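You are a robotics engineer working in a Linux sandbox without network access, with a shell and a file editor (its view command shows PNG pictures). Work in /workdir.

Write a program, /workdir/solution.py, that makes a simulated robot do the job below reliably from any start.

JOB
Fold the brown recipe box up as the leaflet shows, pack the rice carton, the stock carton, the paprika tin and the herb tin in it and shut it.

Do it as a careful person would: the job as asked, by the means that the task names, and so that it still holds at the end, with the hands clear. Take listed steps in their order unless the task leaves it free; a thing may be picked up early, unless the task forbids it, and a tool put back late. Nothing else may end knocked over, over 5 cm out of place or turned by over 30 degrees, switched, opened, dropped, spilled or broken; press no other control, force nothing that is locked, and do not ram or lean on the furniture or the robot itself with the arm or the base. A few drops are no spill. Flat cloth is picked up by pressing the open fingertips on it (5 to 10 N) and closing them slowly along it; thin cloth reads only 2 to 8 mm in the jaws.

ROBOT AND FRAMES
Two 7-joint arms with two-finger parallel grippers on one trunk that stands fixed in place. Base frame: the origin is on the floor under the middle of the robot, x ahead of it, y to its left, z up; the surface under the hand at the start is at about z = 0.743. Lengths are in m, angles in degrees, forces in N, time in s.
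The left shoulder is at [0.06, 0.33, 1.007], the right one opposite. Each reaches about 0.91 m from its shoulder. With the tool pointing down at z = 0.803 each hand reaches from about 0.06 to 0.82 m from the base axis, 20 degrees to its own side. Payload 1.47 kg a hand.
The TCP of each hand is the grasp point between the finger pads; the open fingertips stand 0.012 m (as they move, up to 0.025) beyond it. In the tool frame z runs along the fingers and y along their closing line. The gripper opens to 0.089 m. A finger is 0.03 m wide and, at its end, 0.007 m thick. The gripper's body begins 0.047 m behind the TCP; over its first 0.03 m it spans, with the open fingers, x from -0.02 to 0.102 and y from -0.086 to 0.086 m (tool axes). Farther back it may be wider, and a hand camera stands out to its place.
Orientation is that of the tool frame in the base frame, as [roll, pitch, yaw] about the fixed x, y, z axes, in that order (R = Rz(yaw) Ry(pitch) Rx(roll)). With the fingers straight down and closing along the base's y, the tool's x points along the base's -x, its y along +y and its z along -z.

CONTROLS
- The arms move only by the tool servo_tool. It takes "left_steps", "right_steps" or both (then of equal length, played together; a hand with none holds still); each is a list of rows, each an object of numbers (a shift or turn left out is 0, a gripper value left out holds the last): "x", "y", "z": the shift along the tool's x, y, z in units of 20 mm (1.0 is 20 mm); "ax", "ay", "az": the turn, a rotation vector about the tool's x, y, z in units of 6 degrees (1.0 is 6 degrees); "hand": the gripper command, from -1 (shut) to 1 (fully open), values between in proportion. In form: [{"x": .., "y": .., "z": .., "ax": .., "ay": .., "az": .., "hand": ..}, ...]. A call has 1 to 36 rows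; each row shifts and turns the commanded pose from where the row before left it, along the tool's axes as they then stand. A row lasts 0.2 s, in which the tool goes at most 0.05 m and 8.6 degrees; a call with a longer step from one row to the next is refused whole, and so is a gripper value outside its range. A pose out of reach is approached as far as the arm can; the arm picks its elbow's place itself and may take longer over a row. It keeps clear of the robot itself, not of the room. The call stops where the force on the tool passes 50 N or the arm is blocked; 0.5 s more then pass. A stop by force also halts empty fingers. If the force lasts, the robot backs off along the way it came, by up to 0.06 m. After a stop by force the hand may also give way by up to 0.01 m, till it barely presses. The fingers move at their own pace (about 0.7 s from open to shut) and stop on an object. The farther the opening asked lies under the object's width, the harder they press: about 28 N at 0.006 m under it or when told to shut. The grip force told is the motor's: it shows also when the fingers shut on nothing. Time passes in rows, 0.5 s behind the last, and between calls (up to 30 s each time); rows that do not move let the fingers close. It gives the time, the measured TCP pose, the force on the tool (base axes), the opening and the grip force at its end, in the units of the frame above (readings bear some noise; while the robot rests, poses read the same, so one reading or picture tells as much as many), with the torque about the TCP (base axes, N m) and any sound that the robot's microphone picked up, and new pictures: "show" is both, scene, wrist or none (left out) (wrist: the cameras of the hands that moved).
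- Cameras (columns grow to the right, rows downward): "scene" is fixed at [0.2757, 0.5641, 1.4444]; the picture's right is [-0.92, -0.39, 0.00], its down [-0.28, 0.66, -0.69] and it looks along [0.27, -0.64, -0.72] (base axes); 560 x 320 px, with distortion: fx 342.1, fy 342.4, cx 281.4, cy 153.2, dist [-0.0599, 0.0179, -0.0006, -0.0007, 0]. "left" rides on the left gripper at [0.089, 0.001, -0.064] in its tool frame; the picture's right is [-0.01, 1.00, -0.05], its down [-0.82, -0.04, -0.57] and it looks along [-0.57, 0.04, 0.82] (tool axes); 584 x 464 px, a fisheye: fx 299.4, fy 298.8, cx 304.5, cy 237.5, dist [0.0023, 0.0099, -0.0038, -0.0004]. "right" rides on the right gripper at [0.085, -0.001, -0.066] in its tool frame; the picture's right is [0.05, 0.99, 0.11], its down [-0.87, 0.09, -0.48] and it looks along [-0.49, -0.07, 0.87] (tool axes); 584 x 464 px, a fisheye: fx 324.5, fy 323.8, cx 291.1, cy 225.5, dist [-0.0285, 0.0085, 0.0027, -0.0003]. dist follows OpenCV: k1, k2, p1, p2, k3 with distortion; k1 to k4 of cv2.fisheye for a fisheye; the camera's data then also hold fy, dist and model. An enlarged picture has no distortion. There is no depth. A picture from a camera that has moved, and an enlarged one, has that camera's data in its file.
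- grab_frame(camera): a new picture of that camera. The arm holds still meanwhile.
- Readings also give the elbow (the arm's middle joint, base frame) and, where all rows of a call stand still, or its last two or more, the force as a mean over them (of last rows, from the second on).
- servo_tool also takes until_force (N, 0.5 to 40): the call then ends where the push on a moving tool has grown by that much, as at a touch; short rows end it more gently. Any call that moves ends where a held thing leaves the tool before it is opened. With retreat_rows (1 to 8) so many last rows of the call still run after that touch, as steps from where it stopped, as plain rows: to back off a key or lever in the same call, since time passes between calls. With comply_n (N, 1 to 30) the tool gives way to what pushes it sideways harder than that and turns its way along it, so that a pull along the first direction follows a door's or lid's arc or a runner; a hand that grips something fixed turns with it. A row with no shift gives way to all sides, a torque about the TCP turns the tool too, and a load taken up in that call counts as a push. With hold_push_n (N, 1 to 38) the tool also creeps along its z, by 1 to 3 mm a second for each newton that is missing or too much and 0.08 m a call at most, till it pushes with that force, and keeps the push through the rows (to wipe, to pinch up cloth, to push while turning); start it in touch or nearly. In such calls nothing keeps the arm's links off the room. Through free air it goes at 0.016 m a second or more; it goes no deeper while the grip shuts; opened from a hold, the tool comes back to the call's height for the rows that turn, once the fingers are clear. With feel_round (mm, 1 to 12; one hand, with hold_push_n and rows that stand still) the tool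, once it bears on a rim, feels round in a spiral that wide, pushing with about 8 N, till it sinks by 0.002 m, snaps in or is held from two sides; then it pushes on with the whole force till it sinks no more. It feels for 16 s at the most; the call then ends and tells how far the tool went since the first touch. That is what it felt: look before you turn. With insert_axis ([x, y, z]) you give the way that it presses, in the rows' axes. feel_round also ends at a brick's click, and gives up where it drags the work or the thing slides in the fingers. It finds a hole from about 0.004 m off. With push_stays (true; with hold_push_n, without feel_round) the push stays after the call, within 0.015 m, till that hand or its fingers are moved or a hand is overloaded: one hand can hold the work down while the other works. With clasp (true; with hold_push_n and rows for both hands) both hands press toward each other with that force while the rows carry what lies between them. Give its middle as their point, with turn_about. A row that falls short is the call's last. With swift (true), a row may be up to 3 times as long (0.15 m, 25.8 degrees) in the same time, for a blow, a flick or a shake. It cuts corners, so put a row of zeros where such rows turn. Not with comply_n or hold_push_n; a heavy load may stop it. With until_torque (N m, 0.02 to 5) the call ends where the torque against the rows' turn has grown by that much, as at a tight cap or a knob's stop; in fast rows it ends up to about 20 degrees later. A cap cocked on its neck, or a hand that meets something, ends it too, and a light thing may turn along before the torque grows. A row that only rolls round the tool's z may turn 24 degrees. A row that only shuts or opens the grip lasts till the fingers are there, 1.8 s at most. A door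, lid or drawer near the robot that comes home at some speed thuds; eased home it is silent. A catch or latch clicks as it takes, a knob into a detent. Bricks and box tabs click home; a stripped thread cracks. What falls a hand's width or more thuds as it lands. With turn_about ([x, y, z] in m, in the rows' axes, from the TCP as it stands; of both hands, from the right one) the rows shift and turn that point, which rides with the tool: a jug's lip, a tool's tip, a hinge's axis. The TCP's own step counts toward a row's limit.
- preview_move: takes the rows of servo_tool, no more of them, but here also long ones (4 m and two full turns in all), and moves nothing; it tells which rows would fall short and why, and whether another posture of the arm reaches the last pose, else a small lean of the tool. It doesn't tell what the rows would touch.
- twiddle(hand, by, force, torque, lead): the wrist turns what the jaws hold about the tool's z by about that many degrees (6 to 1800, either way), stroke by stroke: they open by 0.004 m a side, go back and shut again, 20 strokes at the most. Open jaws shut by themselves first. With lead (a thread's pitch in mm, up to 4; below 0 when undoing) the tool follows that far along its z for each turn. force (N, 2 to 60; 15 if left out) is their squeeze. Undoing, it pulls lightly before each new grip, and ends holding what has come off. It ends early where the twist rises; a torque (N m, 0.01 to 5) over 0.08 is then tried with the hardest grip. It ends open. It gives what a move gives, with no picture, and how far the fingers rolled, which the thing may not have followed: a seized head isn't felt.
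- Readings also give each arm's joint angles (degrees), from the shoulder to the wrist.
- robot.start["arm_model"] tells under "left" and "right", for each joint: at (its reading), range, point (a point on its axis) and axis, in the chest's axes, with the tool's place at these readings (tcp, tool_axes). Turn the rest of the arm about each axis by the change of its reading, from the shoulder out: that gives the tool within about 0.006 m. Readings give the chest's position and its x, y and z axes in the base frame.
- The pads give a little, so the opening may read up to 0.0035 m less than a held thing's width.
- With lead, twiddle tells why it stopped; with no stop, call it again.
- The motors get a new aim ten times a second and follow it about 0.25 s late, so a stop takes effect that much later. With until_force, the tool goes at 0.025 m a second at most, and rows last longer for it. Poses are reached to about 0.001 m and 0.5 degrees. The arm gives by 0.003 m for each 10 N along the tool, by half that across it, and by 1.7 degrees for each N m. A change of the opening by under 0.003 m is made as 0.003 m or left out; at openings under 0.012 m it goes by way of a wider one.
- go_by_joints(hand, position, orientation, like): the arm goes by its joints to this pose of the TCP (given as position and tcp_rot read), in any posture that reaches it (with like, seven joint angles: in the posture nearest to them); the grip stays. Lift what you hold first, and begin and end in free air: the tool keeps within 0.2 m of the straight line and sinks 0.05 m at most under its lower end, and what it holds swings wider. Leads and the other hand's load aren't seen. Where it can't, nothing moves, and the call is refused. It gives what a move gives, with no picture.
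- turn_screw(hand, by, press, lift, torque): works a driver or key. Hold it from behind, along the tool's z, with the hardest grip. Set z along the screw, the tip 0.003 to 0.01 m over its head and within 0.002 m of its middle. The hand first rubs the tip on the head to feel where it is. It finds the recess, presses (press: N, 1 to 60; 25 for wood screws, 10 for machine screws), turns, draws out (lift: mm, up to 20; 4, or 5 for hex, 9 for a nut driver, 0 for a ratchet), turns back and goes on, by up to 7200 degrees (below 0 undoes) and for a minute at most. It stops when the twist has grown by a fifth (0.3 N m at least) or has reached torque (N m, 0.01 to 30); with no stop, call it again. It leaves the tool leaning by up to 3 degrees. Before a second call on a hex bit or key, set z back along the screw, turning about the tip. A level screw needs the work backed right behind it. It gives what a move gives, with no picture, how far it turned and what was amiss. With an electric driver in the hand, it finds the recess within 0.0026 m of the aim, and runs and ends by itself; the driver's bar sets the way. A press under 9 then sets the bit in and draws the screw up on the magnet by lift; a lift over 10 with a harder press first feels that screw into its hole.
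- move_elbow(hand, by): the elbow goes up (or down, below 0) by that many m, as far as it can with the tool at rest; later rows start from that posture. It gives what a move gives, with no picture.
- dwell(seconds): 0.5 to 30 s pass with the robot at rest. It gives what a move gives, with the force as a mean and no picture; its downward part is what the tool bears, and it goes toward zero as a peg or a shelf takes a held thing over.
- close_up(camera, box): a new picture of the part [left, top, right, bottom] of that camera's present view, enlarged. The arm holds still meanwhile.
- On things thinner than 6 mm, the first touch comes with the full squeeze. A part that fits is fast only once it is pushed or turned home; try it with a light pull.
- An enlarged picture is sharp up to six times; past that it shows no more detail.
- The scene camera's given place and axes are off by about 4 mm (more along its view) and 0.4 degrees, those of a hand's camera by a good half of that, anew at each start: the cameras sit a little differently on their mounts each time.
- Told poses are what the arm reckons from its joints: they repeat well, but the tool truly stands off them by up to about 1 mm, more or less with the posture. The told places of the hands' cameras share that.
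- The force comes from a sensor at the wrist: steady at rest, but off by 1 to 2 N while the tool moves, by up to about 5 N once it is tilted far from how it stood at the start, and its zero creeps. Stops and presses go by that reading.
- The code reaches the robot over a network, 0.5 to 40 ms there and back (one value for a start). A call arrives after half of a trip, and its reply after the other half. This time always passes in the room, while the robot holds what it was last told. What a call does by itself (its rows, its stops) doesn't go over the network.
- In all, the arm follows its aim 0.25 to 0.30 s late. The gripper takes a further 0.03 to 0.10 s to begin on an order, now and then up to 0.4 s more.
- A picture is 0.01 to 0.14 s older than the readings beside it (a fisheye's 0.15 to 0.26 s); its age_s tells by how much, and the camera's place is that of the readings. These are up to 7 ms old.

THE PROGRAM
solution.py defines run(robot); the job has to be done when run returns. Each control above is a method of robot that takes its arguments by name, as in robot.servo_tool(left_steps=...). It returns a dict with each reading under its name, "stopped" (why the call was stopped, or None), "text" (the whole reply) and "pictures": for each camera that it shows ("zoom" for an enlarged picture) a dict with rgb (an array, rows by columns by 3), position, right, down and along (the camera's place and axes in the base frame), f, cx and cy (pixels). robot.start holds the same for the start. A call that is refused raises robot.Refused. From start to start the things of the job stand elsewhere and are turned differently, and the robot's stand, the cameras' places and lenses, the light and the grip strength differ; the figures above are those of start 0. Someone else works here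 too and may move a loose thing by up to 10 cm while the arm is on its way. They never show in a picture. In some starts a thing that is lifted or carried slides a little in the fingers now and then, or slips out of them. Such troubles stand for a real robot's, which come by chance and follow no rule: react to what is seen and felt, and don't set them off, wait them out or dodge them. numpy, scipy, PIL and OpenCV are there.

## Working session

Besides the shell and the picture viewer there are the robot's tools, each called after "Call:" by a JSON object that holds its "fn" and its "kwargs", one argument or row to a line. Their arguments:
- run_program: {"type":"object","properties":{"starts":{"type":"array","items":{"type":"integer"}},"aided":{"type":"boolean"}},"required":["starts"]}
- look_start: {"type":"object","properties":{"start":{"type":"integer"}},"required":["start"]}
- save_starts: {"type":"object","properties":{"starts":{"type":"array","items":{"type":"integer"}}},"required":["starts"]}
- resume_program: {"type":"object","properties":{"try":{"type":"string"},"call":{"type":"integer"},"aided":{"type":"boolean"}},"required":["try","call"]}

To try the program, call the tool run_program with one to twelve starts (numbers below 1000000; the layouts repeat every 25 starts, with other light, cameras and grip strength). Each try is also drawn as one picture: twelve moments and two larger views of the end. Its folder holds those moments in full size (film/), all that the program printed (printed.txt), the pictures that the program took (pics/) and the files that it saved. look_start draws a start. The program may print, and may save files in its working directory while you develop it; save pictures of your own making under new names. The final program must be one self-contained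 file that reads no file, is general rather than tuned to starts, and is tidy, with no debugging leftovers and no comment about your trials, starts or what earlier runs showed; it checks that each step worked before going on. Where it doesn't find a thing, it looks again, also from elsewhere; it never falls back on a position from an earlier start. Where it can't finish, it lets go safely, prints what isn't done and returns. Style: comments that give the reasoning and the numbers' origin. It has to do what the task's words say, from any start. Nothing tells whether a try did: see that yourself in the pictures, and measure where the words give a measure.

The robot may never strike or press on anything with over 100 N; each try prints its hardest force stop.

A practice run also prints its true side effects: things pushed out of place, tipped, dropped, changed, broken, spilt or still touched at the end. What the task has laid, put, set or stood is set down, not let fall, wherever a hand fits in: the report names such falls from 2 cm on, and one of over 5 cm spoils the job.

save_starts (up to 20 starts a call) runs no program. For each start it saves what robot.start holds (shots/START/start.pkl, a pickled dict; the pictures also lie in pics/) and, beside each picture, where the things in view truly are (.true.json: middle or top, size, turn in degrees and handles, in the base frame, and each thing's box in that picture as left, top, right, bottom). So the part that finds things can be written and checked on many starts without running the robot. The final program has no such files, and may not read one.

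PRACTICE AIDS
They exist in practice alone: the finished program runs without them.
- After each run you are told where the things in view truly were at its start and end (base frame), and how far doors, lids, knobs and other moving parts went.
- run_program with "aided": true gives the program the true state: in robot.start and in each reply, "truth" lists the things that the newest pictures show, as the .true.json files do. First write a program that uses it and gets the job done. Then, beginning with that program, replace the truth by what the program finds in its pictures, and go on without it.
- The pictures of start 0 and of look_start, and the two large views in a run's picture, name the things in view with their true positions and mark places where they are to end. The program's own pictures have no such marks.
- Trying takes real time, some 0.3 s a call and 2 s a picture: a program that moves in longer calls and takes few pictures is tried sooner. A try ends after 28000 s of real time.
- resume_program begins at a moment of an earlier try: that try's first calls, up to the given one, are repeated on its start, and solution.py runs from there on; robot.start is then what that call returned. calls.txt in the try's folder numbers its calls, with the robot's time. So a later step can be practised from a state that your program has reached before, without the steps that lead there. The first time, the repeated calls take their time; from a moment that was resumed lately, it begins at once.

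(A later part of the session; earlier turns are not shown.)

View /workdir/v/a.png

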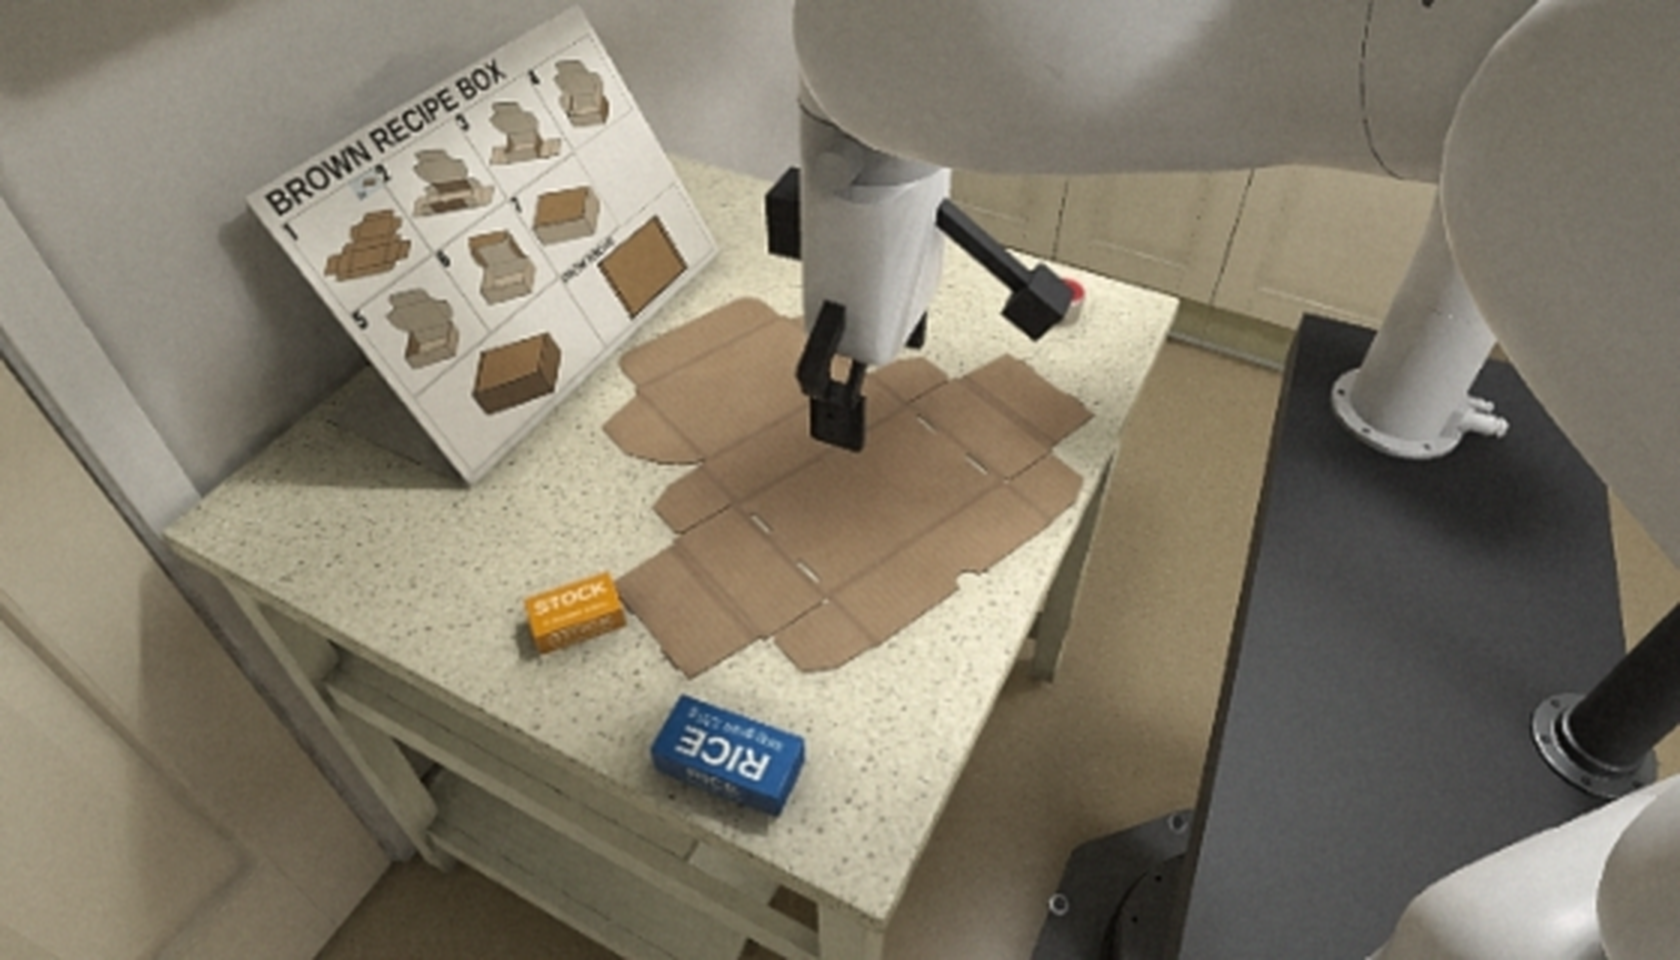

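View /workdir/v/b.png

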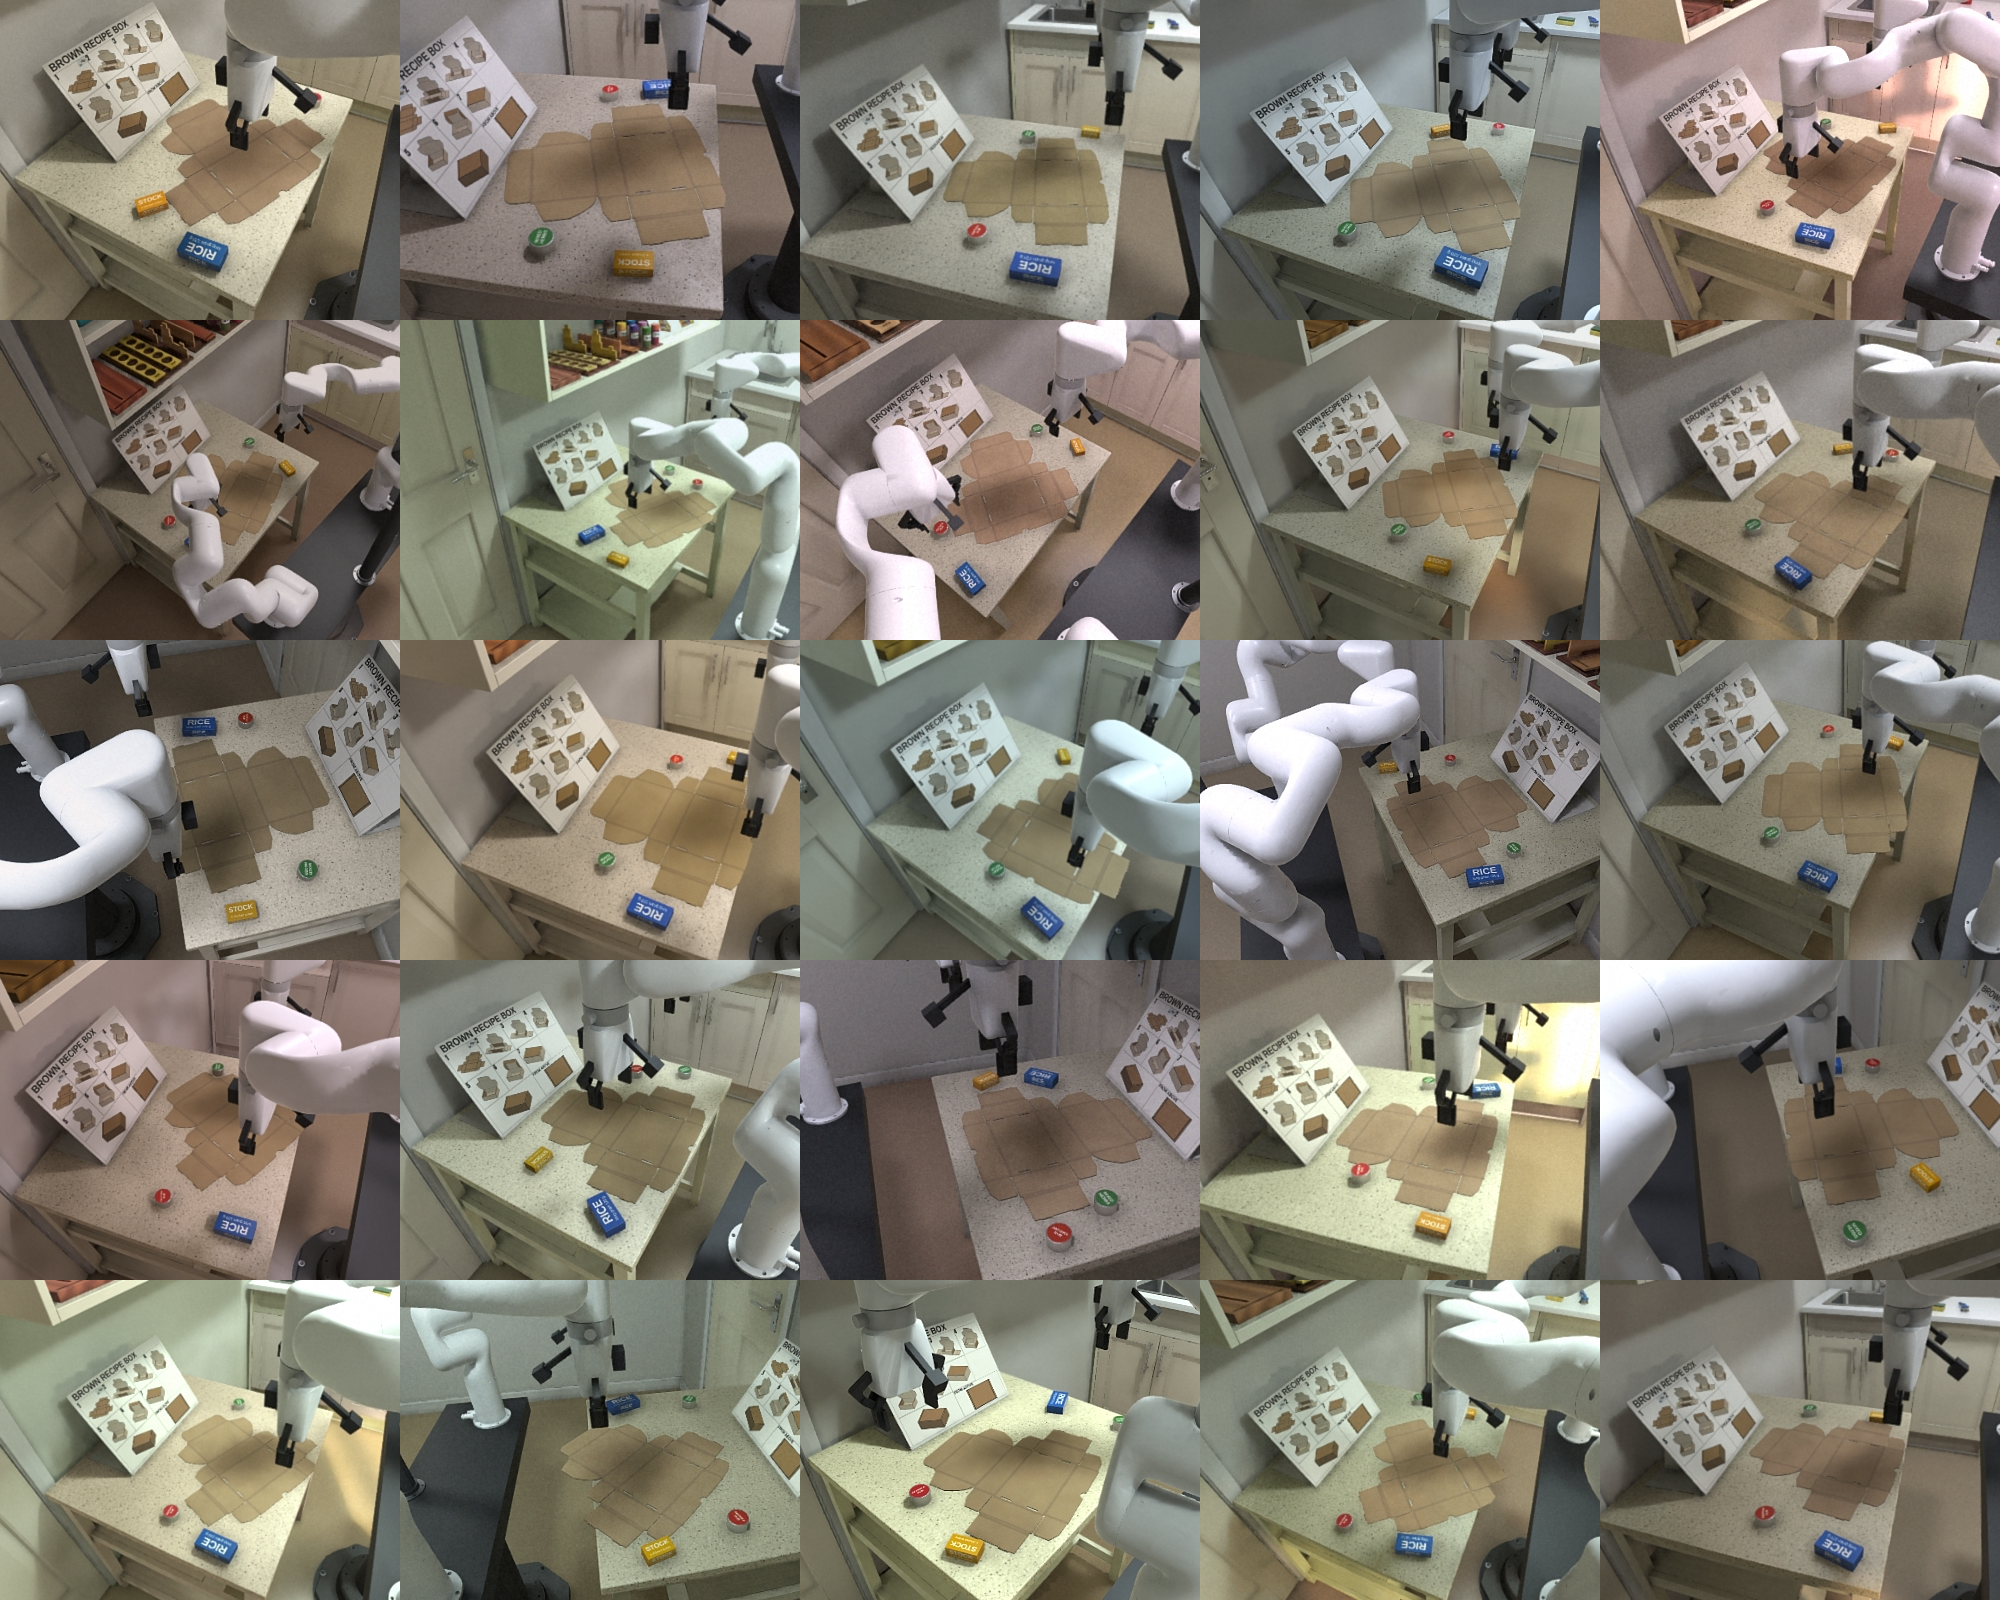

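```bash
cd /workdir && cat > tr.py <<'E'
import json,pickle
def truth(i):
    T={}
    for c in ('scene','left','right'):
        for t in json.load(open(f'/workdir/shots/{i}/pics/000_{c}.true.json'))['things']:
            T[t['name']]=t
    return T
def start(i): return pickle.load(open(f'/workdir/shots/{i}/start.pkl','rb'))
E
python3 -c "
from tr import *
names=set()
for i in range(25):
    T=truth(i); s=start(i); names|=set(T)
    b=T['brown recipe box']
    print(i,b['centre'],b['size'],b['yaw'],'|',*[(n[:4],T[n]['centre'][:2],T[n]['yaw']) if n in T else None for n in ('rice carton','stock carton','paprika tin','herb tin')])
print(names)
for i in range(25):
    T=truth(i); s=start(i)
    print(i,*[T[n]['size'] if n in T else None for n in ('rice carton','stock carton','paprika tin','herb tin')], s['left_position'],s['right_position'],s['arm_model']['left']['point'][0],s['chest position'])
T=truth(1)
for k,v in T.items():
    v.pop('box',None);print(v)
"
```

```text
0 [0.5, -0.021, 0.745] [0.211, 0.131, 0.003] -118.0 | ('rice', [0.494, 0.267], -88.0) ('stoc', [0.667, 0.204], 137.0) ('papr', [0.413, -0.347], -99.0) ('herb', [0.656, -0.356], -96.0)
1 [0.49, 0.045, 0.736] [0.216, 0.145, 0.003] -77.0 | ('rice', [0.471, -0.263], -81.0) ('stoc', [0.515, 0.347], -89.0) ('papr', [0.616, -0.232], -88.0) ('herb', [0.69, 0.31], -93.0)
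2 [0.507, -0.148, 0.742] [0.225, 0.136, 0.003] -81.0 | ('rice', [0.513, 0.185], -92.0) ('stoc', [0.427, -0.437], -93.0) ('papr', [0.669, 0.111], -97.0) ('herb', [0.639, -0.361], -96.0)
3 [0.489, 0.027, 0.734] [0.215, 0.132, 0.003] -54.0 | ('rice', [0.384, 0.301], -91.0) ('stoc', [0.653, -0.203], 134.0) ('papr', [0.464, -0.292], -69.0) ('herb', [0.677, 0.32], -85.0)
4 [0.508, 0.13, 0.746] [0.223, 0.137, 0.003] -99.0 | ('rice', [0.444, 0.44], -78.0) ('stoc', [0.474, -0.184], -54.0) ('papr', [0.63, 0.41], -109.0) ('herb', [0.706, -0.095], -107.0)
5 [0.492, 0.041, 0.751] [0.207, 0.133, 0.003] -71.0 | ('rice', [0.46, 0.352], -86.0) ('stoc', [0.439, -0.187], -104.0) ('papr', [0.621, 0.356], -42.0) ('herb', [0.667, -0.185], -99.0)
6 [0.555, -0.023, 0.733] [0.201, 0.146, 0.003] -116.0 | ('rice', [0.737, 0.234], 158.0) ('stoc', [0.579, 0.295], 93.0) ('papr', [0.529, -0.29], -61.0) ('herb', [0.69, -0.331], -103.0)
7 [0.527, 0.099, 0.732] [0.209, 0.14, 0.003] -118.0 | ('rice', [0.429, 0.391], -95.0) ('stoc', [0.498, -0.238], -122.0) ('papr', [0.624, 0.347], -76.0) ('herb', [0.674, -0.194], -113.0)
8 [0.587, -0.031, 0.745] [0.215, 0.133, 0.003] -58.0 | ('rice', [0.538, -0.268], 98.0) ('stoc', [0.568, 0.329], 96.0) ('papr', [0.77, -0.277], -96.0) ('herb', [0.721, 0.26], -110.0)
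9 [0.55, -0.055, 0.74] [0.196, 0.137, 0.003] -100.0 | ('rice', [0.606, 0.207], -107.0) ('stoc', [0.714, -0.392], 128.0) ('papr', [0.53, -0.419], -84.0) ('herb', [0.792, 0.104], -112.0)
10 [0.531, 0.068, 0.745] [0.221, 0.145, 0.003] -86.0 | ('rice', [0.547, 0.368], -101.0) ('stoc', [0.545, -0.247], -93.0) ('papr', [0.702, 0.361], -104.0) ('herb', [0.736, -0.183], -104.0)
11 [0.524, 0.016, 0.734] [0.219, 0.146, 0.003] -93.0 | ('rice', [0.585, 0.325], -95.0) ('stoc', [0.486, -0.289], -99.0) ('papr', [0.685, -0.207], -81.0) ('herb', [0.741, 0.231], -119.0)
12 [0.565, 0.113, 0.739] [0.217, 0.146, 0.003] 179.0 | ('rice', [0.49, 0.329], -106.0) ('stoc', [0.689, -0.267], -142.0) ('papr', [0.432, -0.278], -108.0) ('herb', [0.66, 0.269], -114.0)
13 [0.5, 0.071, 0.746] [0.22, 0.139, 0.003] -85.0 | ('rice', [0.554, -0.21], -102.0) ('stoc', [0.421, 0.398], -101.0) ('papr', [0.663, 0.35], -82.0) ('herb', [0.679, -0.154], -81.0)
14 [0.514, -0.025, 0.743] [0.221, 0.137, 0.003] -67.0 | ('rice', [0.526, 0.333], -97.0) ('stoc', [0.481, -0.29], -104.0) ('papr', [0.726, -0.27], -106.0) ('herb', [0.707, 0.247], -124.0)
15 [0.523, -0.069, 0.736] [0.226, 0.126, 0.003] -113.0 | ('rice', [0.441, 0.246], -85.0) ('stoc', [0.509, -0.348], -84.0) ('papr', [0.645, 0.244], -62.0) ('herb', [0.721, -0.285], -75.0)
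16 [0.437, 0.144, 0.735] [0.209, 0.146, 0.003] -84.0 | ('rice', [0.381, 0.431], -116.0) ('stoc', [0.629, 0.39], 0.0) ('papr', [0.628, -0.096], -134.0) ('herb', [0.479, -0.181], -118.0)
17 [0.533, -0.005, 0.747] [0.221, 0.132, 0.003] -92.0 | ('rice', [0.68, 0.239], 43.0) ('stoc', [0.523, 0.287], 111.0) ('papr', [0.487, -0.311], -54.0) ('herb', [0.61, -0.268], -85.0)
18 [0.549, 0.079, 0.733] [0.223, 0.135, 0.003] -86.0 | ('rice', [0.517, -0.217], -61.0) ('stoc', [0.479, 0.36], -88.0) ('papr', [0.706, 0.281], -65.0) ('herb', [0.717, -0.196], -107.0)
19 [0.537, -0.017, 0.747] [0.196, 0.134, 0.003] -98.0 | ('rice', [0.594, 0.266], -103.0) ('stoc', [0.676, -0.252], 14.0) ('papr', [0.739, 0.218], -77.0) ('herb', [0.468, -0.339], -78.0)
20 [0.544, 0.076, 0.735] [0.212, 0.128, 0.003] -116.0 | ('rice', [0.546, 0.364], -93.0) ('stoc', [0.543, -0.259], -106.0) ('papr', [0.704, 0.325], -89.0) ('herb', [0.725, -0.21], -55.0)
21 [0.581, -0.066, 0.742] [0.21, 0.144, 0.003] 43.0 | ('rice', [0.513, 0.318], -69.0) ('stoc', [0.528, -0.298], -74.0) ('papr', [0.724, -0.253], -69.0) ('herb', [0.746, 0.292], -127.0)
22 [0.467, 0.114, 0.734] [0.211, 0.133, 0.003] -78.0 | ('rice', [0.654, -0.221], 26.0) ('stoc', [0.436, 0.387], -66.0) ('papr', [0.632, 0.351], -96.0) ('herb', [0.428, -0.238], -128.0)
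23 [0.48, 0.095, 0.738] [0.201, 0.132, 0.003] -138.0 | ('rice', [0.46, 0.315], -75.0) ('stoc', [0.476, -0.279], -89.0) ('papr', [0.671, 0.326], -90.0) ('herb', [0.688, -0.29], -49.0)
24 [0.54, -0.01, 0.74] [0.208, 0.137, 0.003] -92.0 | ('rice', [0.478, 0.331], -102.0) ('stoc', [0.523, -0.268], -84.0) ('papr', [0.677, 0.293], -62.0) ('herb', [0.773, -0.233], -84.0)
{'brown recipe box lid', 'brown recipe box tuck flap', 'stock carton', 'brown recipe box left inner wall', 'brown recipe box left wall top', 'brown recipe box front wall', 'rice carton', 'herb tin', 'brown recipe box left front ear', 'brown recipe box back wall', 'brown recipe box left lid wing', 'brown recipe box right front ear', 'brown recipe box right back ear', 'brown recipe box right outer wall', 'paprika tin', 'brown recipe box right lid wing', 'brown recipe box inside', 'brown recipe box right inner wall', 'brown recipe box', 'brown recipe box left outer wall', 'brown recipe box right wall top', 'brown recipe box left back ear'}
0 [0.05, 0.1, 0.032] [0.041, 0.071, 0.026] [0.049, 0.049, 0.031] [0.049, 0.049, 0.031] [0.443, 0.1342, 1.0339] [0.4138, -0.2074, 1.0389] [0.06, 0.33, 0.0] [-0.0001, -0.0, 1.007]
1 [0.053, 0.107, 0.031] [0.04, 0.07, 0.025] [0.048, 0.048, 0.029] [0.048, 0.048, 0.029] [0.4526, 0.1883, 1.0183] [0.4493, -0.1104, 0.9902] [0.06, 0.33, 0.0] [0.0001, -0.0002, 1.007]
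2 [0.052, 0.104, 0.03] [0.037, 0.066, 0.028] [0.048, 0.048, 0.029] [0.048, 0.048, 0.029] [0.3888, 0.0437, 1.0844] [0.4169, -0.3509, 1.0837] [0.06, 0.33, 0.0] [-0.0001, -0.0001, 1.007]
3 [0.054, 0.108, 0.031] [0.041, 0.071, 0.027] [0.045, 0.045, 0.03] [0.045, 0.045, 0.03] [0.4312, 0.1672, 1.0329] [0.4435, -0.1329, 1.0527] [0.06, 0.33, 0.0] [0.0, -0.0, 1.007]
4 [0.051, 0.102, 0.032] [0.037, 0.066, 0.026] [0.045, 0.045, 0.028] [0.045, 0.045, 0.028] [0.4715, 0.4334, 1.0097] [0.4605, -0.0461, 1.0342] [0.06, 0.33, 0.0] [0.0, -0.0001, 1.007]
5 [0.049, 0.097, 0.03] [0.042, 0.074, 0.028] [0.049, 0.049, 0.028] [0.049, 0.049, 0.028] [0.4434, 0.2976, 0.9917] [0.4348, -0.1589, 1.0341] [0.06, 0.33, 0.0] [0.0001, -0.0, 1.007]
6 [0.047, 0.094, 0.031] [0.041, 0.072, 0.024] [0.048, 0.048, 0.03] [0.048, 0.048, 0.03] [0.5404, 0.2072, 0.9798] [0.4496, -0.243, 1.0568] [0.06, 0.33, 0.0] [0.0002, -0.0001, 1.007]
7 [0.047, 0.094, 0.03] [0.04, 0.07, 0.026] [0.049, 0.049, 0.031] [0.049, 0.049, 0.031] [0.5117, 0.3445, 1.0202] [0.4575, -0.0712, 1.0457] [0.06, 0.33, 0.0] [0.0, 0.0002, 1.0071]
8 [0.051, 0.102, 0.028] [0.041, 0.071, 0.025] [0.049, 0.049, 0.031] [0.049, 0.049, 0.031] [0.4403, 0.1429, 1.0414] [0.5676, -0.1984, 0.9772] [0.06, 0.33, 0.0] [0.0001, -0.0, 1.007]
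9 [0.046, 0.093, 0.03] [0.038, 0.067, 0.026] [0.05, 0.05, 0.029] [0.05, 0.05, 0.029] [0.4509, 0.1031, 1.0531] [0.4279, -0.3198, 1.031] [0.06, 0.33, 0.0] [0.0, -0.0001, 1.007]
10 [0.054, 0.107, 0.031] [0.042, 0.073, 0.027] [0.051, 0.051, 0.029] [0.051, 0.051, 0.029] [0.4165, 0.2001, 1.0723] [0.4305, -0.17, 1.0428] [0.06, 0.33, 0.0] [0.0001, -0.0, 1.0071]
11 [0.051, 0.101, 0.03] [0.043, 0.076, 0.026] [0.046, 0.046, 0.028] [0.046, 0.046, 0.028] [0.4181, 0.1991, 1.0409] [0.4322, -0.1644, 1.0453] [0.06, 0.33, 0.0] [-0.0, 0.0001, 1.007]
12 [0.052, 0.103, 0.03] [0.038, 0.066, 0.028] [0.046, 0.046, 0.027] [0.046, 0.046, 0.027] [0.454, 0.2278, 0.9902] [0.4276, -0.1761, 1.0475] [0.06, 0.33, 0.0] [0.0, 0.0002, 1.0071]
13 [0.053, 0.105, 0.028] [0.041, 0.071, 0.025] [0.045, 0.045, 0.028] [0.045, 0.045, 0.028] [0.4056, 0.2212, 1.0305] [0.3875, -0.0571, 1.071] [0.06, 0.33, 0.0] [-0.0, -0.0001, 1.0071]
14 [0.049, 0.099, 0.031] [0.04, 0.07, 0.028] [0.046, 0.046, 0.027] [0.046, 0.046, 0.027] [0.4352, 0.1569, 1.0721] [0.4132, -0.2076, 1.0425] [0.06, 0.33, 0.0] [-0.0, 0.0001, 1.0072]
15 [0.049, 0.097, 0.032] [0.043, 0.075, 0.026] [0.045, 0.045, 0.03] [0.045, 0.045, 0.03] [0.4417, 0.1382, 1.0049] [0.5319, -0.2669, 0.9694] [0.06, 0.33, 0.0] [0.0001, 0.0001, 1.0071]
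16 [0.048, 0.097, 0.03] [0.039, 0.068, 0.024] [0.05, 0.05, 0.027] [0.05, 0.05, 0.027] [0.4215, 0.3284, 1.0185] [0.4929, -0.1027, 1.0268] [0.06, 0.33, 0.0] [-0.0, 0.0001, 1.007]
17 [0.047, 0.093, 0.03] [0.04, 0.071, 0.026] [0.048, 0.048, 0.029] [0.048, 0.048, 0.029] [0.4426, 0.229, 1.078] [0.4328, -0.1632, 1.0752] [0.06, 0.33, 0.0] [0.0001, 0.0001, 1.0071]
18 [0.051, 0.102, 0.029] [0.04, 0.069, 0.025] [0.049, 0.049, 0.029] [0.049, 0.049, 0.029] [0.454, 0.3059, 1.0317] [0.45, -0.1077, 0.9751] [0.06, 0.33, 0.0] [-0.0001, 0.0, 1.0069]
19 [0.052, 0.104, 0.031] [0.037, 0.066, 0.027] [0.05, 0.05, 0.028] [0.05, 0.05, 0.028] [0.4821, 0.2303, 0.9849] [0.4275, -0.2521, 1.0709] [0.06, 0.33, 0.0] [0.0001, 0.0001, 1.007]
20 [0.05, 0.1, 0.029] [0.042, 0.073, 0.026] [0.044, 0.044, 0.028] [0.044, 0.044, 0.028] [0.4138, 0.2648, 1.076] [0.4988, -0.1048, 0.9698] [0.06, 0.33, 0.0] [-0.0002, -0.0001, 1.0069]
21 [0.054, 0.108, 0.031] [0.038, 0.066, 0.027] [0.05, 0.05, 0.031] [0.05, 0.05, 0.031] [0.4361, 0.1552, 0.9941] [0.4335, -0.1625, 1.0445] [0.06, 0.33, 0.0] [-0.0, -0.0001, 1.007]
22 [0.052, 0.105, 0.028] [0.04, 0.069, 0.027] [0.05, 0.05, 0.03] [0.05, 0.05, 0.03] [0.5225, 0.3999, 1.0434] [0.4414, -0.1389, 1.039] [0.06, 0.33, 0.0] [-0.0, 0.0, 1.0068]
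23 [0.049, 0.098, 0.03] [0.04, 0.071, 0.026] [0.047, 0.047, 0.03] [0.047, 0.047, 0.03] [0.4248, 0.1831, 1.0562] [0.4466, -0.1226, 0.9755] [0.06, 0.33, 0.0] [-0.0, 0.0001, 1.0071]
24 [0.049, 0.097, 0.031] [0.037, 0.066, 0.025] [0.051, 0.051, 0.028] [0.051, 0.051, 0.028] [0.4014, 0.2304, 1.0699] [0.4446, -0.1275, 1.0136] [0.06, 0.33, 0.0] [-0.0001, -0.0001, 1.0069]
{'name': 'brown recipe box', 'centre': [0.49, 0.045, 0.736], 'size': [0.216, 0.145, 0.003], 'yaw': -77.0, 'tilt': 0, 'foot_top_z': [0.735, 0.738]}
{'name': 'rice carton', 'centre': [0.471, -0.263, 0.751], 'size': [0.053, 0.107, 0.031], 'yaw': -81.0, 'tilt': 0, 'foot_top_z': [0.735, 0.766]}
{'name': 'brown recipe box inside', 'top': [0.495, 0.046, 0.738], 'size': [0.172, 0.118], 'yaw': -77.0}
{'name': 'stock carton', 'centre': [0.515, 0.347, 0.747], 'size': [0.04, 0.07, 0.025], 'yaw': -89.0, 'tilt': 0, 'foot_top_z': [0.735, 0.76]}
{'name': 'paprika tin', 'centre': [0.616, -0.232, 0.749], 'size': [0.048, 0.048, 0.029], 'yaw': -88.0, 'tilt': 0, 'foot_top_z': [0.735, 0.764]}
{'name': 'herb tin', 'centre': [0.69, 0.31, 0.749], 'size': [0.048, 0.048, 0.029], 'yaw': -93.0, 'tilt': 0, 'foot_top_z': [0.735, 0.764]}
{'name': 'brown recipe box right front ear', 'centre': [0.42, -0.111, 0.736], 'handles': [[0.429, -0.136, 0.736]], 'moves': 'turns', 'axis': [-0.98, -0.22, 0.0], 'pivot': [0.41, -0.08, 0.736], 'now': -0.0, 'shut_open': [90.0, 0.0]}
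{'name': 'brown recipe box right outer wall', 'centre': [0.521, -0.092, 0.736], 'moves': 'turns', 'axis': [-0.98, -0.22, 0.0], 'pivot': [0.514, -0.06, 0.736], 'now': 0.0, 'shut_open': [90.0, 0.0]}
{'name': 'brown recipe box right wall top', 'centre': [0.529, -0.126, 0.736], 'moves': 'turns', 'axis': [-0.98, -0.22, 0.0], 'pivot': [0.528, -0.123, 0.736], 'now': 0.0, 'shut_open': [90.0, 0.0]}
{'name': 'brown recipe box right inner wall', 'centre': [0.537, -0.16, 0.736], 'handles': [[0.542, -0.183, 0.736]], 'moves': 'turns', 'axis': [-0.98, -0.22, 0.0], 'pivot': [0.53, -0.129, 0.736], 'now': 0.0, 'shut_open': [90.0, 0.0]}
{'name': 'brown recipe box left outer wall', 'centre': [0.46, 0.182, 0.736], 'moves': 'turns', 'axis': [0.98, 0.22, 0.0], 'pivot': [0.467, 0.151, 0.736], 'now': 0.0, 'shut_open': [90.0, 0.0]}
{'name': 'brown recipe box left wall top', 'centre': [0.452, 0.217, 0.736], 'moves': 'turns', 'axis': [0.98, 0.22, 0.0], 'pivot': [0.453, 0.213, 0.736], 'now': 0.0, 'shut_open': [90.0, 0.0]}
{'name': 'brown recipe box left inner wall', 'centre': [0.444, 0.251, 0.736], 'handles': [[0.439, 0.274, 0.736]], 'moves': 'turns', 'axis': [0.98, 0.22, 0.0], 'pivot': [0.451, 0.22, 0.736], 'now': 0.0, 'shut_open': [90.0, 0.0]}
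{'name': 'brown recipe box front wall', 'centre': [0.389, 0.023, 0.736], 'moves': 'turns', 'axis': [-0.22, 0.98, 0.0], 'pivot': [0.419, 0.029, 0.736], 'now': 0.0, 'shut_open': [90.0, 0.0]}
{'name': 'brown recipe box left front ear', 'centre': [0.359, 0.157, 0.736], 'handles': [[0.358, 0.184, 0.736]], 'moves': 'turns', 'axis': [0.98, 0.22, 0.0], 'pivot': [0.365, 0.125, 0.736], 'now': -0.0, 'shut_open': [90.0, 0.0]}
{'name': 'brown recipe box left back ear', 'centre': [0.561, 0.202, 0.736], 'handles': [[0.551, 0.227, 0.736]], 'moves': 'turns', 'axis': [0.98, 0.22, 0.0], 'pivot': [0.57, 0.171, 0.736], 'now': 0.0, 'shut_open': [90.0, 0.0]}
```

```bash
cd /workdir && cat > solution.py <<'E'
import numpy as np
def run(robot):
    print([m for m in dir(robot) if not m.startswith('_')])
    r=robot.close_up(camera='scene',box=[80,0,245,165])
    print(r['text'], r['pictures']['zoom']['rgb'].shape)
    for b in ([95,45,165,105],[140,15,215,80],[115,70,185,140],[170,50,240,115]):
        robot.close_up(camera='scene',box=b)
    print(robot.start.get('truth'))
E
```

```text
(no output)
```

Call:
{"fn": "run_program", "kwargs": {
  "starts": [0],
  "aided": true
}}

```text
start 0: the program ran to its end; ended at 0 s after 5 calls; force stops 0; side effects: none; picture: runs/003_start0/film.png
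truly, at the start (base frame, m): brown recipe box middle [0.5, -0.021, 0.745], turned -118.0 degrees; rice carton middle [0.494, 0.267, 0.759], turned -88.0 degrees; brown recipe box inside top [0.504, -0.023, 0.746], turned -118.0 degrees; stock carton middle [0.667, 0.204, 0.756], turned 137.0 degrees; paprika tin middle [0.413, -0.347, 0.759], turned -99.0 degrees; herb tin middle [0.656, -0.356, 0.759], turned -96.0 degrees; brown recipe box left front ear middle [0.477, 0.14, 0.745], turned to -0.0 degrees (shut 90.0, open 0.0); brown recipe box right inner wall middle [0.405, -0.204, 0.745], turned to 0.0 degrees (shut 90.0, open 0.0); brown recipe box right wall top middle [0.421, -0.174, 0.745], turned to 0.0 degrees (shut 90.0, open 0.0); brown recipe box right outer wall middle [0.437, -0.143, 0.745], turned to 0.0 degrees (shut 90.0, open 0.0); brown recipe box front wall middle [0.415, 0.024, 0.745], turned to 0.0 degrees (shut 90.0, open 0.0); brown recipe box right back ear middle [0.524, -0.182, 0.745], turned to 0.0 degrees (shut 90.0, open 0.0); brown recipe box left outer wall middle [0.564, 0.1, 0.745], turned to 0.0 degrees (shut 90.0, open 0.0); brown recipe box left wall top middle [0.58, 0.131, 0.745], turned to 0.0 degrees (shut 90.0, open 0.0); brown recipe box right front ear middle [0.354, -0.094, 0.745], turned to -0.0 degrees (shut 90.0, open 0.0); brown recipe box left inner wall middle [0.596, 0.162, 0.745], turned to 0.0 degrees (shut 90.0, open 0.0)
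truly, at the end (base frame, m): brown recipe box middle [0.5, -0.021, 0.745], turned -118.0 degrees; rice carton middle [0.494, 0.267, 0.759], turned -88.0 degrees; brown recipe box inside top [0.504, -0.023, 0.746], turned -118.0 degrees; stock carton middle [0.667, 0.204, 0.756], turned 137.0 degrees; paprika tin middle [0.413, -0.347, 0.759], turned -99.0 degrees; herb tin middle [0.656, -0.356, 0.759], turned -96.0 degrees; brown recipe box left front ear middle [0.477, 0.14, 0.745], turned to -0.0 degrees (shut 90.0, open 0.0); brown recipe box right inner wall middle [0.405, -0.204, 0.745], turned to 0.0 degrees (shut 90.0, open 0.0); brown recipe box right wall top middle [0.421, -0.174, 0.745], turned to 0.0 degrees (shut 90.0, open 0.0); brown recipe box right outer wall middle [0.437, -0.143, 0.745], turned to 0.0 degrees (shut 90.0, open 0.0); brown recipe box front wall middle [0.415, 0.024, 0.745], turned to 0.0 degrees (shut 90.0, open 0.0); brown recipe box right back ear middle [0.524, -0.182, 0.745], turned to 0.0 degrees (shut 90.0, open 0.0); brown recipe box left outer wall middle [0.564, 0.1, 0.745], turned to 0.0 degrees (shut 90.0, open 0.0); brown recipe box left wall top middle [0.58, 0.131, 0.745], turned to 0.0 degrees (shut 90.0, open 0.0); brown recipe box right front ear middle [0.354, -0.094, 0.745], turned to -0.0 degrees (shut 90.0, open 0.0); brown recipe box left inner wall middle [0.596, 0.162, 0.745], turned to 0.0 degrees (shut 90.0, open 0.0)
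truly, parts that move: brown recipe box left front ear turns from 90 (shut) to 0 (open) degrees: -0 at the start, -0 to -0 on the way, -0 at the end; brown recipe box right inner wall turns from 90 (shut) to 0 (open) degrees: 0 at the start, 0 to 0 on the way, 0 at the end; brown recipe box right wall top turns from 90 (shut) to 0 (open) degrees: 0 at the start, 0 to 0 on the way, 0 at the end; brown recipe box right outer wall turns from 90 (shut) to 0 (open) degrees: 0 at the start, 0 to 0 on the way, 0 at the end; brown recipe box front wall turns from 90 (shut) to 0 (open) degrees: 0 at the start, 0 to 0 on the way, 0 at the end; brown recipe box right back ear turns from 90 (shut) to 0 (open) degrees: 0 at the start, 0 to 0 on the way, 0 at the end; brown recipe box left outer wall turns from 90 (shut) to 0 (open) degrees: 0 at the start, 0 to 0 on the way, 0 at the end; brown recipe box left wall top turns from 90 (shut) to 0 (open) degrees: 0 at the start, 0 to 0 on the way, 0 at the end
e': [0.041, 0.071, 0.026], 'yaw': 137.0, 'tilt': 0, 'foot_top_z': [0.743, 0.769]}, {'name': 'paprika tin', 'centre': [0.413, -0.347, 0.759], 'size': [0.049, 0.049, 0.031], 'yaw': -99.0, 'tilt': 0, 'foot_top_z': [0.743, 0.775]}, {'name': 'herb tin', 'centre': [0.656, -0.356, 0.759], 'size': [0.049, 0.049, 0.031], 'yaw': -96.0, 'tilt': 0, 'foot_top_z': [0.743, 0.775]}, {'name': 'brown recipe box left front ear', 'centre': [0.477, 0.14, 0.745], 'handles': [[0.491, 0.16, 0.745]], 'moves': 'turns', 'axis': [0.89, -0.46, 0.0], 'pivot': [0.461, 0.115, 0.745], 'now': -0.0, 'shut_open': [90.0, 0.0]}, {'name': 'brown recipe box right inner wall', 'centre': [0.405, -0.204, 0.745], 'handles': [[0.394, -0.225, 0.745]], 'moves': 'turns', 'axis': [-0.89, 0.46, 0.0], 'pivot': [0.419, -0.177, 0.745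], 'now': 0.0, 'shut_open': [90.0, 0.0]}, {'name': 'brown recipe box right wall top', 'centre': [0.421, -0.174, 0.745], 'moves': 'turns', 'axis': [-0.89, 0.46, 0.0], 'pivot': [0.422, -0.171, 0.745], 'now': 0.0, 'shut_open': [90.0, 0.0]}, {'name': 'brown recipe box right outer wall', 'centre': [0.437, -0.143, 0.745], 'moves': 'turns', 'axis': [-0.89, 0.46, 0.0], 'pivot': [0.451, -0.115, 0.745], 'now': 0.0, 'shut_open': [90.0, 0.0]}, {'name': 'brown recipe box front wall', 'centre': [0.415, 0.024, 0.745], 'moves': 'turns', 'axis': [0.46, 0.89, 0.0], 'pivot': [0.442, 0.009, 0.745], 'now': 0.0, 'shut_open': [90.0, 0.0]}, {'name': 'brown recipe box right back ear', 'centre': [0.524, -0.182, 0.745], 'handles': [[0.509, -0.202, 0.745]], 'moves': 'turns', 'axis': [-0.89, 0.46, 0.0], 'pivot': [0.54, -0.157, 0.745], 'now': 0.0, 'shut_open': [90.0, 0.0]}, {'name': 'brown recipe box left outer wall', 'centre': [0.564, 0.1, 0.745], 'moves': 'turns', 'axis': [0.89, -0.46, 0.0], 'pivot': [0.549, 0.072, 0.745], 'now': 0.0, 'shut_open': [90.0, 0.0]}, {'name': 'brown recipe box left wall top', 'centre': [0.58, 0.131, 0.745], 'moves': 'turns', 'axis': [0.89, -0.46, 0.0], 'pivot': [0.578, 0.128, 0.745], 'now': 0.0, 'shut_open': [90.0, 0.0]}, {'name': 'brown recipe box right front ear', 'centre': [0.354, -0.094, 0.745], 'handles': [[0.347, -0.117, 0.745]], 'moves': 'turns', 'axis': [-0.89, 0.46, 0.0], 'pivot': [0.366, -0.067, 0.745], 'now': -0.0, 'shut_open': [90.0, 0.0]}, {'name': 'brown recipe box left inner wall', 'centre': [0.596, 0.162, 0.745], 'handles': [[0.607, 0.182, 0.745]], 'moves': 'turns', 'axis': [0.89, -0.46, 0.0], 'pivot': [0.582, 0.134, 0.745], 'now': 0.0, 'shut_open': [90.0, 0.0]}]
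```

```bash
cd /workdir && ls -R runs | head -50; head -c 1500 runs/003_start0/printed.txt; cat runs/003_start0/calls.txt; cat runs/003_start0/pics/*zoom*.json | head -c 1500
```

```text
runs:
003_start0

runs/003_start0:
calls.txt
film
film.png
pics
printed.txt
solution.py

runs/003_start0/film:
00_0s.png
01_0s.png
02_0s.png
03_0s.png
04_0s.png
05_0s.png
06_0s.png
07_0s.png
08_0s.png
09_0s.png
10_0s.png
11_0s.png

runs/003_start0/pics:
000_left.json
000_left.png
000_right.json
000_right.png
000_scene.json
000_scene.png
001_zoom.json
001_zoom.png
002_zoom.json
002_zoom.png
003_zoom.json
003_zoom.png
004_zoom.json
004_zoom.png
005_zoom.json
005_zoom.png
['Refused', 'start']
1.88 times; it has an f, cx and cy of its own (318, 560, 3)
[{'name': 'brown recipe box', 'centre': [0.5, -0.021, 0.745], 'size': [0.211, 0.131, 0.003], 'yaw': -118.0, 'tilt': 0, 'foot_top_z': [0.743, 0.746]}, {'name': 'rice carton', 'centre': [0.494, 0.267, 0.759], 'size': [0.05, 0.1, 0.032], 'yaw': -88.0, 'tilt': 0, 'foot_top_z': [0.743, 0.775]}, {'name': 'brown recipe box inside', 'top': [0.504, -0.023, 0.746], 'size': [0.167, 0.104], 'yaw': -118.0}, {'name': 'stock carton', 'centre': [0.667, 0.204, 0.756], 'size': [0.041, 0.071, 0.026], 'yaw': 137.0, 'tilt': 0, 'foot_top_z': [0.743, 0.769]}, {'name': 'paprika tin', 'centre': [0.413, -0.347, 0.759], 'size': [0.049, 0.049, 0.031], 'yaw': -99.0, 'tilt': 0, 'foot_top_z': [0.743, 0.775]}, {'name': 'herb tin', 'centre': [0.656, -0.356, 0.759], 'size': [0.049, 0.049, 0.031], 'yaw': -96.0, 'tilt': 0, 'foot_top_z': [0.743, 0.775]}, {'name': 'brown recipe box left front ear', 'centre': [0.477, 0.14, 0.745], 'handles': [[0.491, 0.16, 0.745]], 'moves': 'turns', 'axis': [0.89, -0.46, 0.0], 'pivot': [0.461, 0.115, 0.745], 'now': -0.0, 'shut_open': [90.0, 0.0]},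 {'name': 'brown recipe box right inner wall', 'centre': [0.405, -0.204, 0.745], 'handles': [[0.394, -0.225, 0.745]], 'moves': 'turns', 'axis': [-0.89, 0.46, 0.0], 'pivot': [0.419, -0.177, 0.745], 'now': 0.0, 'shut_open': [90.0, 0.0]}, {'name': 'brown recipe box right wall top', 'centre': [0.421, -0.174, 0.745], 'moves': 'turns', 'axis': [-0.89, 0.46, 0.0], '1 0.0 s close_up
2 0.0 s close_up
3 0.1 s close_up
4 0.1 s close_up
5 0.1 s close_up
{"position": [0.2757, 0.5641, 1.4444], "right": [-0.92, -0.3919, 0.0], "down": [-0.2818, 0.6616, -0.6949], "along": [0.2723, -0.6393, -0.7191], "f": 643.1, "cx": 508.7, "cy": 295.4, "age_s": 0.109}{"position": [0.2757, 0.5641, 1.4444], "right": [-0.92, -0.3919, 0.0], "down": [-0.2818, 0.6616, -0.6949], "along": [0.2723, -0.6393, -0.7191], "f": 1761.6, "cx": 1071.5, "cy": 567.9, "age_s": 0.109}{"position": [0.2757, 0.5641, 1.4444], "right": [-0.92, -0.3919, 0.0], "down": [-0.2818, 0.6616, -0.6949], "along": [0.2723, -0.6393, -0.7191], "f": 1622.9, "cx": 779.3, "cy": 666.3, "age_s": 0.129}{"position": [0.2757, 0.5641, 1.4444], "right": [-0.92, -0.3919, 0.0], "down": [-0.2818, 0.6616, -0.6949], "along": [0.2723, -0.6393, -0.7191], "f": 1528.6, "cx": 873.8, "cy": 377.1, "age_s": 0.129}{"position": [0.2757, 0.5641, 1.4444], "right": [-0.92, -0.3919, 0.0], "down": [-0.2818, 0.6616, -0.6949], "along": [0.2723, -0.6393, -0.7191], "f": 1651.1, "cx": 651.6, "cy": 502.5, "age_s": 0.115}
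```

```bash
cd /workdir && cat > mont.py <<'E'
import sys
from PIL import Image, ImageDraw
def mont(files,out,cols=3,scale=1.0):
    ims=[Image.open(f).convert('RGB') for f in files]
    ims=[im.resize((int(im.width*scale),int(im.height*scale)),Image.LANCZOS) for im in ims]
    w=max(i.width for i in ims);h=max(i.height for i in ims)
    rows=(len(ims)+cols-1)//cols
    W=Image.new('RGB',(w*cols,h*rows))
    for i,im in enumerate(ims):
        ImageDraw.Draw(im).text((3,3),files[i].split('/')[-1],fill=(255,255,0))
        W.paste(im,((i%cols)*w,(i//cols)*h))
    W.save(out)
if __name__=='__main__':
    mont(sys.argv[4:],sys.argv[1],int(sys.argv[2]),float(sys.argv[3]))
E
python3 mont.py v/a.png 2 1.6 runs/003_start0/pics/00[2-5]_zoom.png
```

```text
(no output)
```

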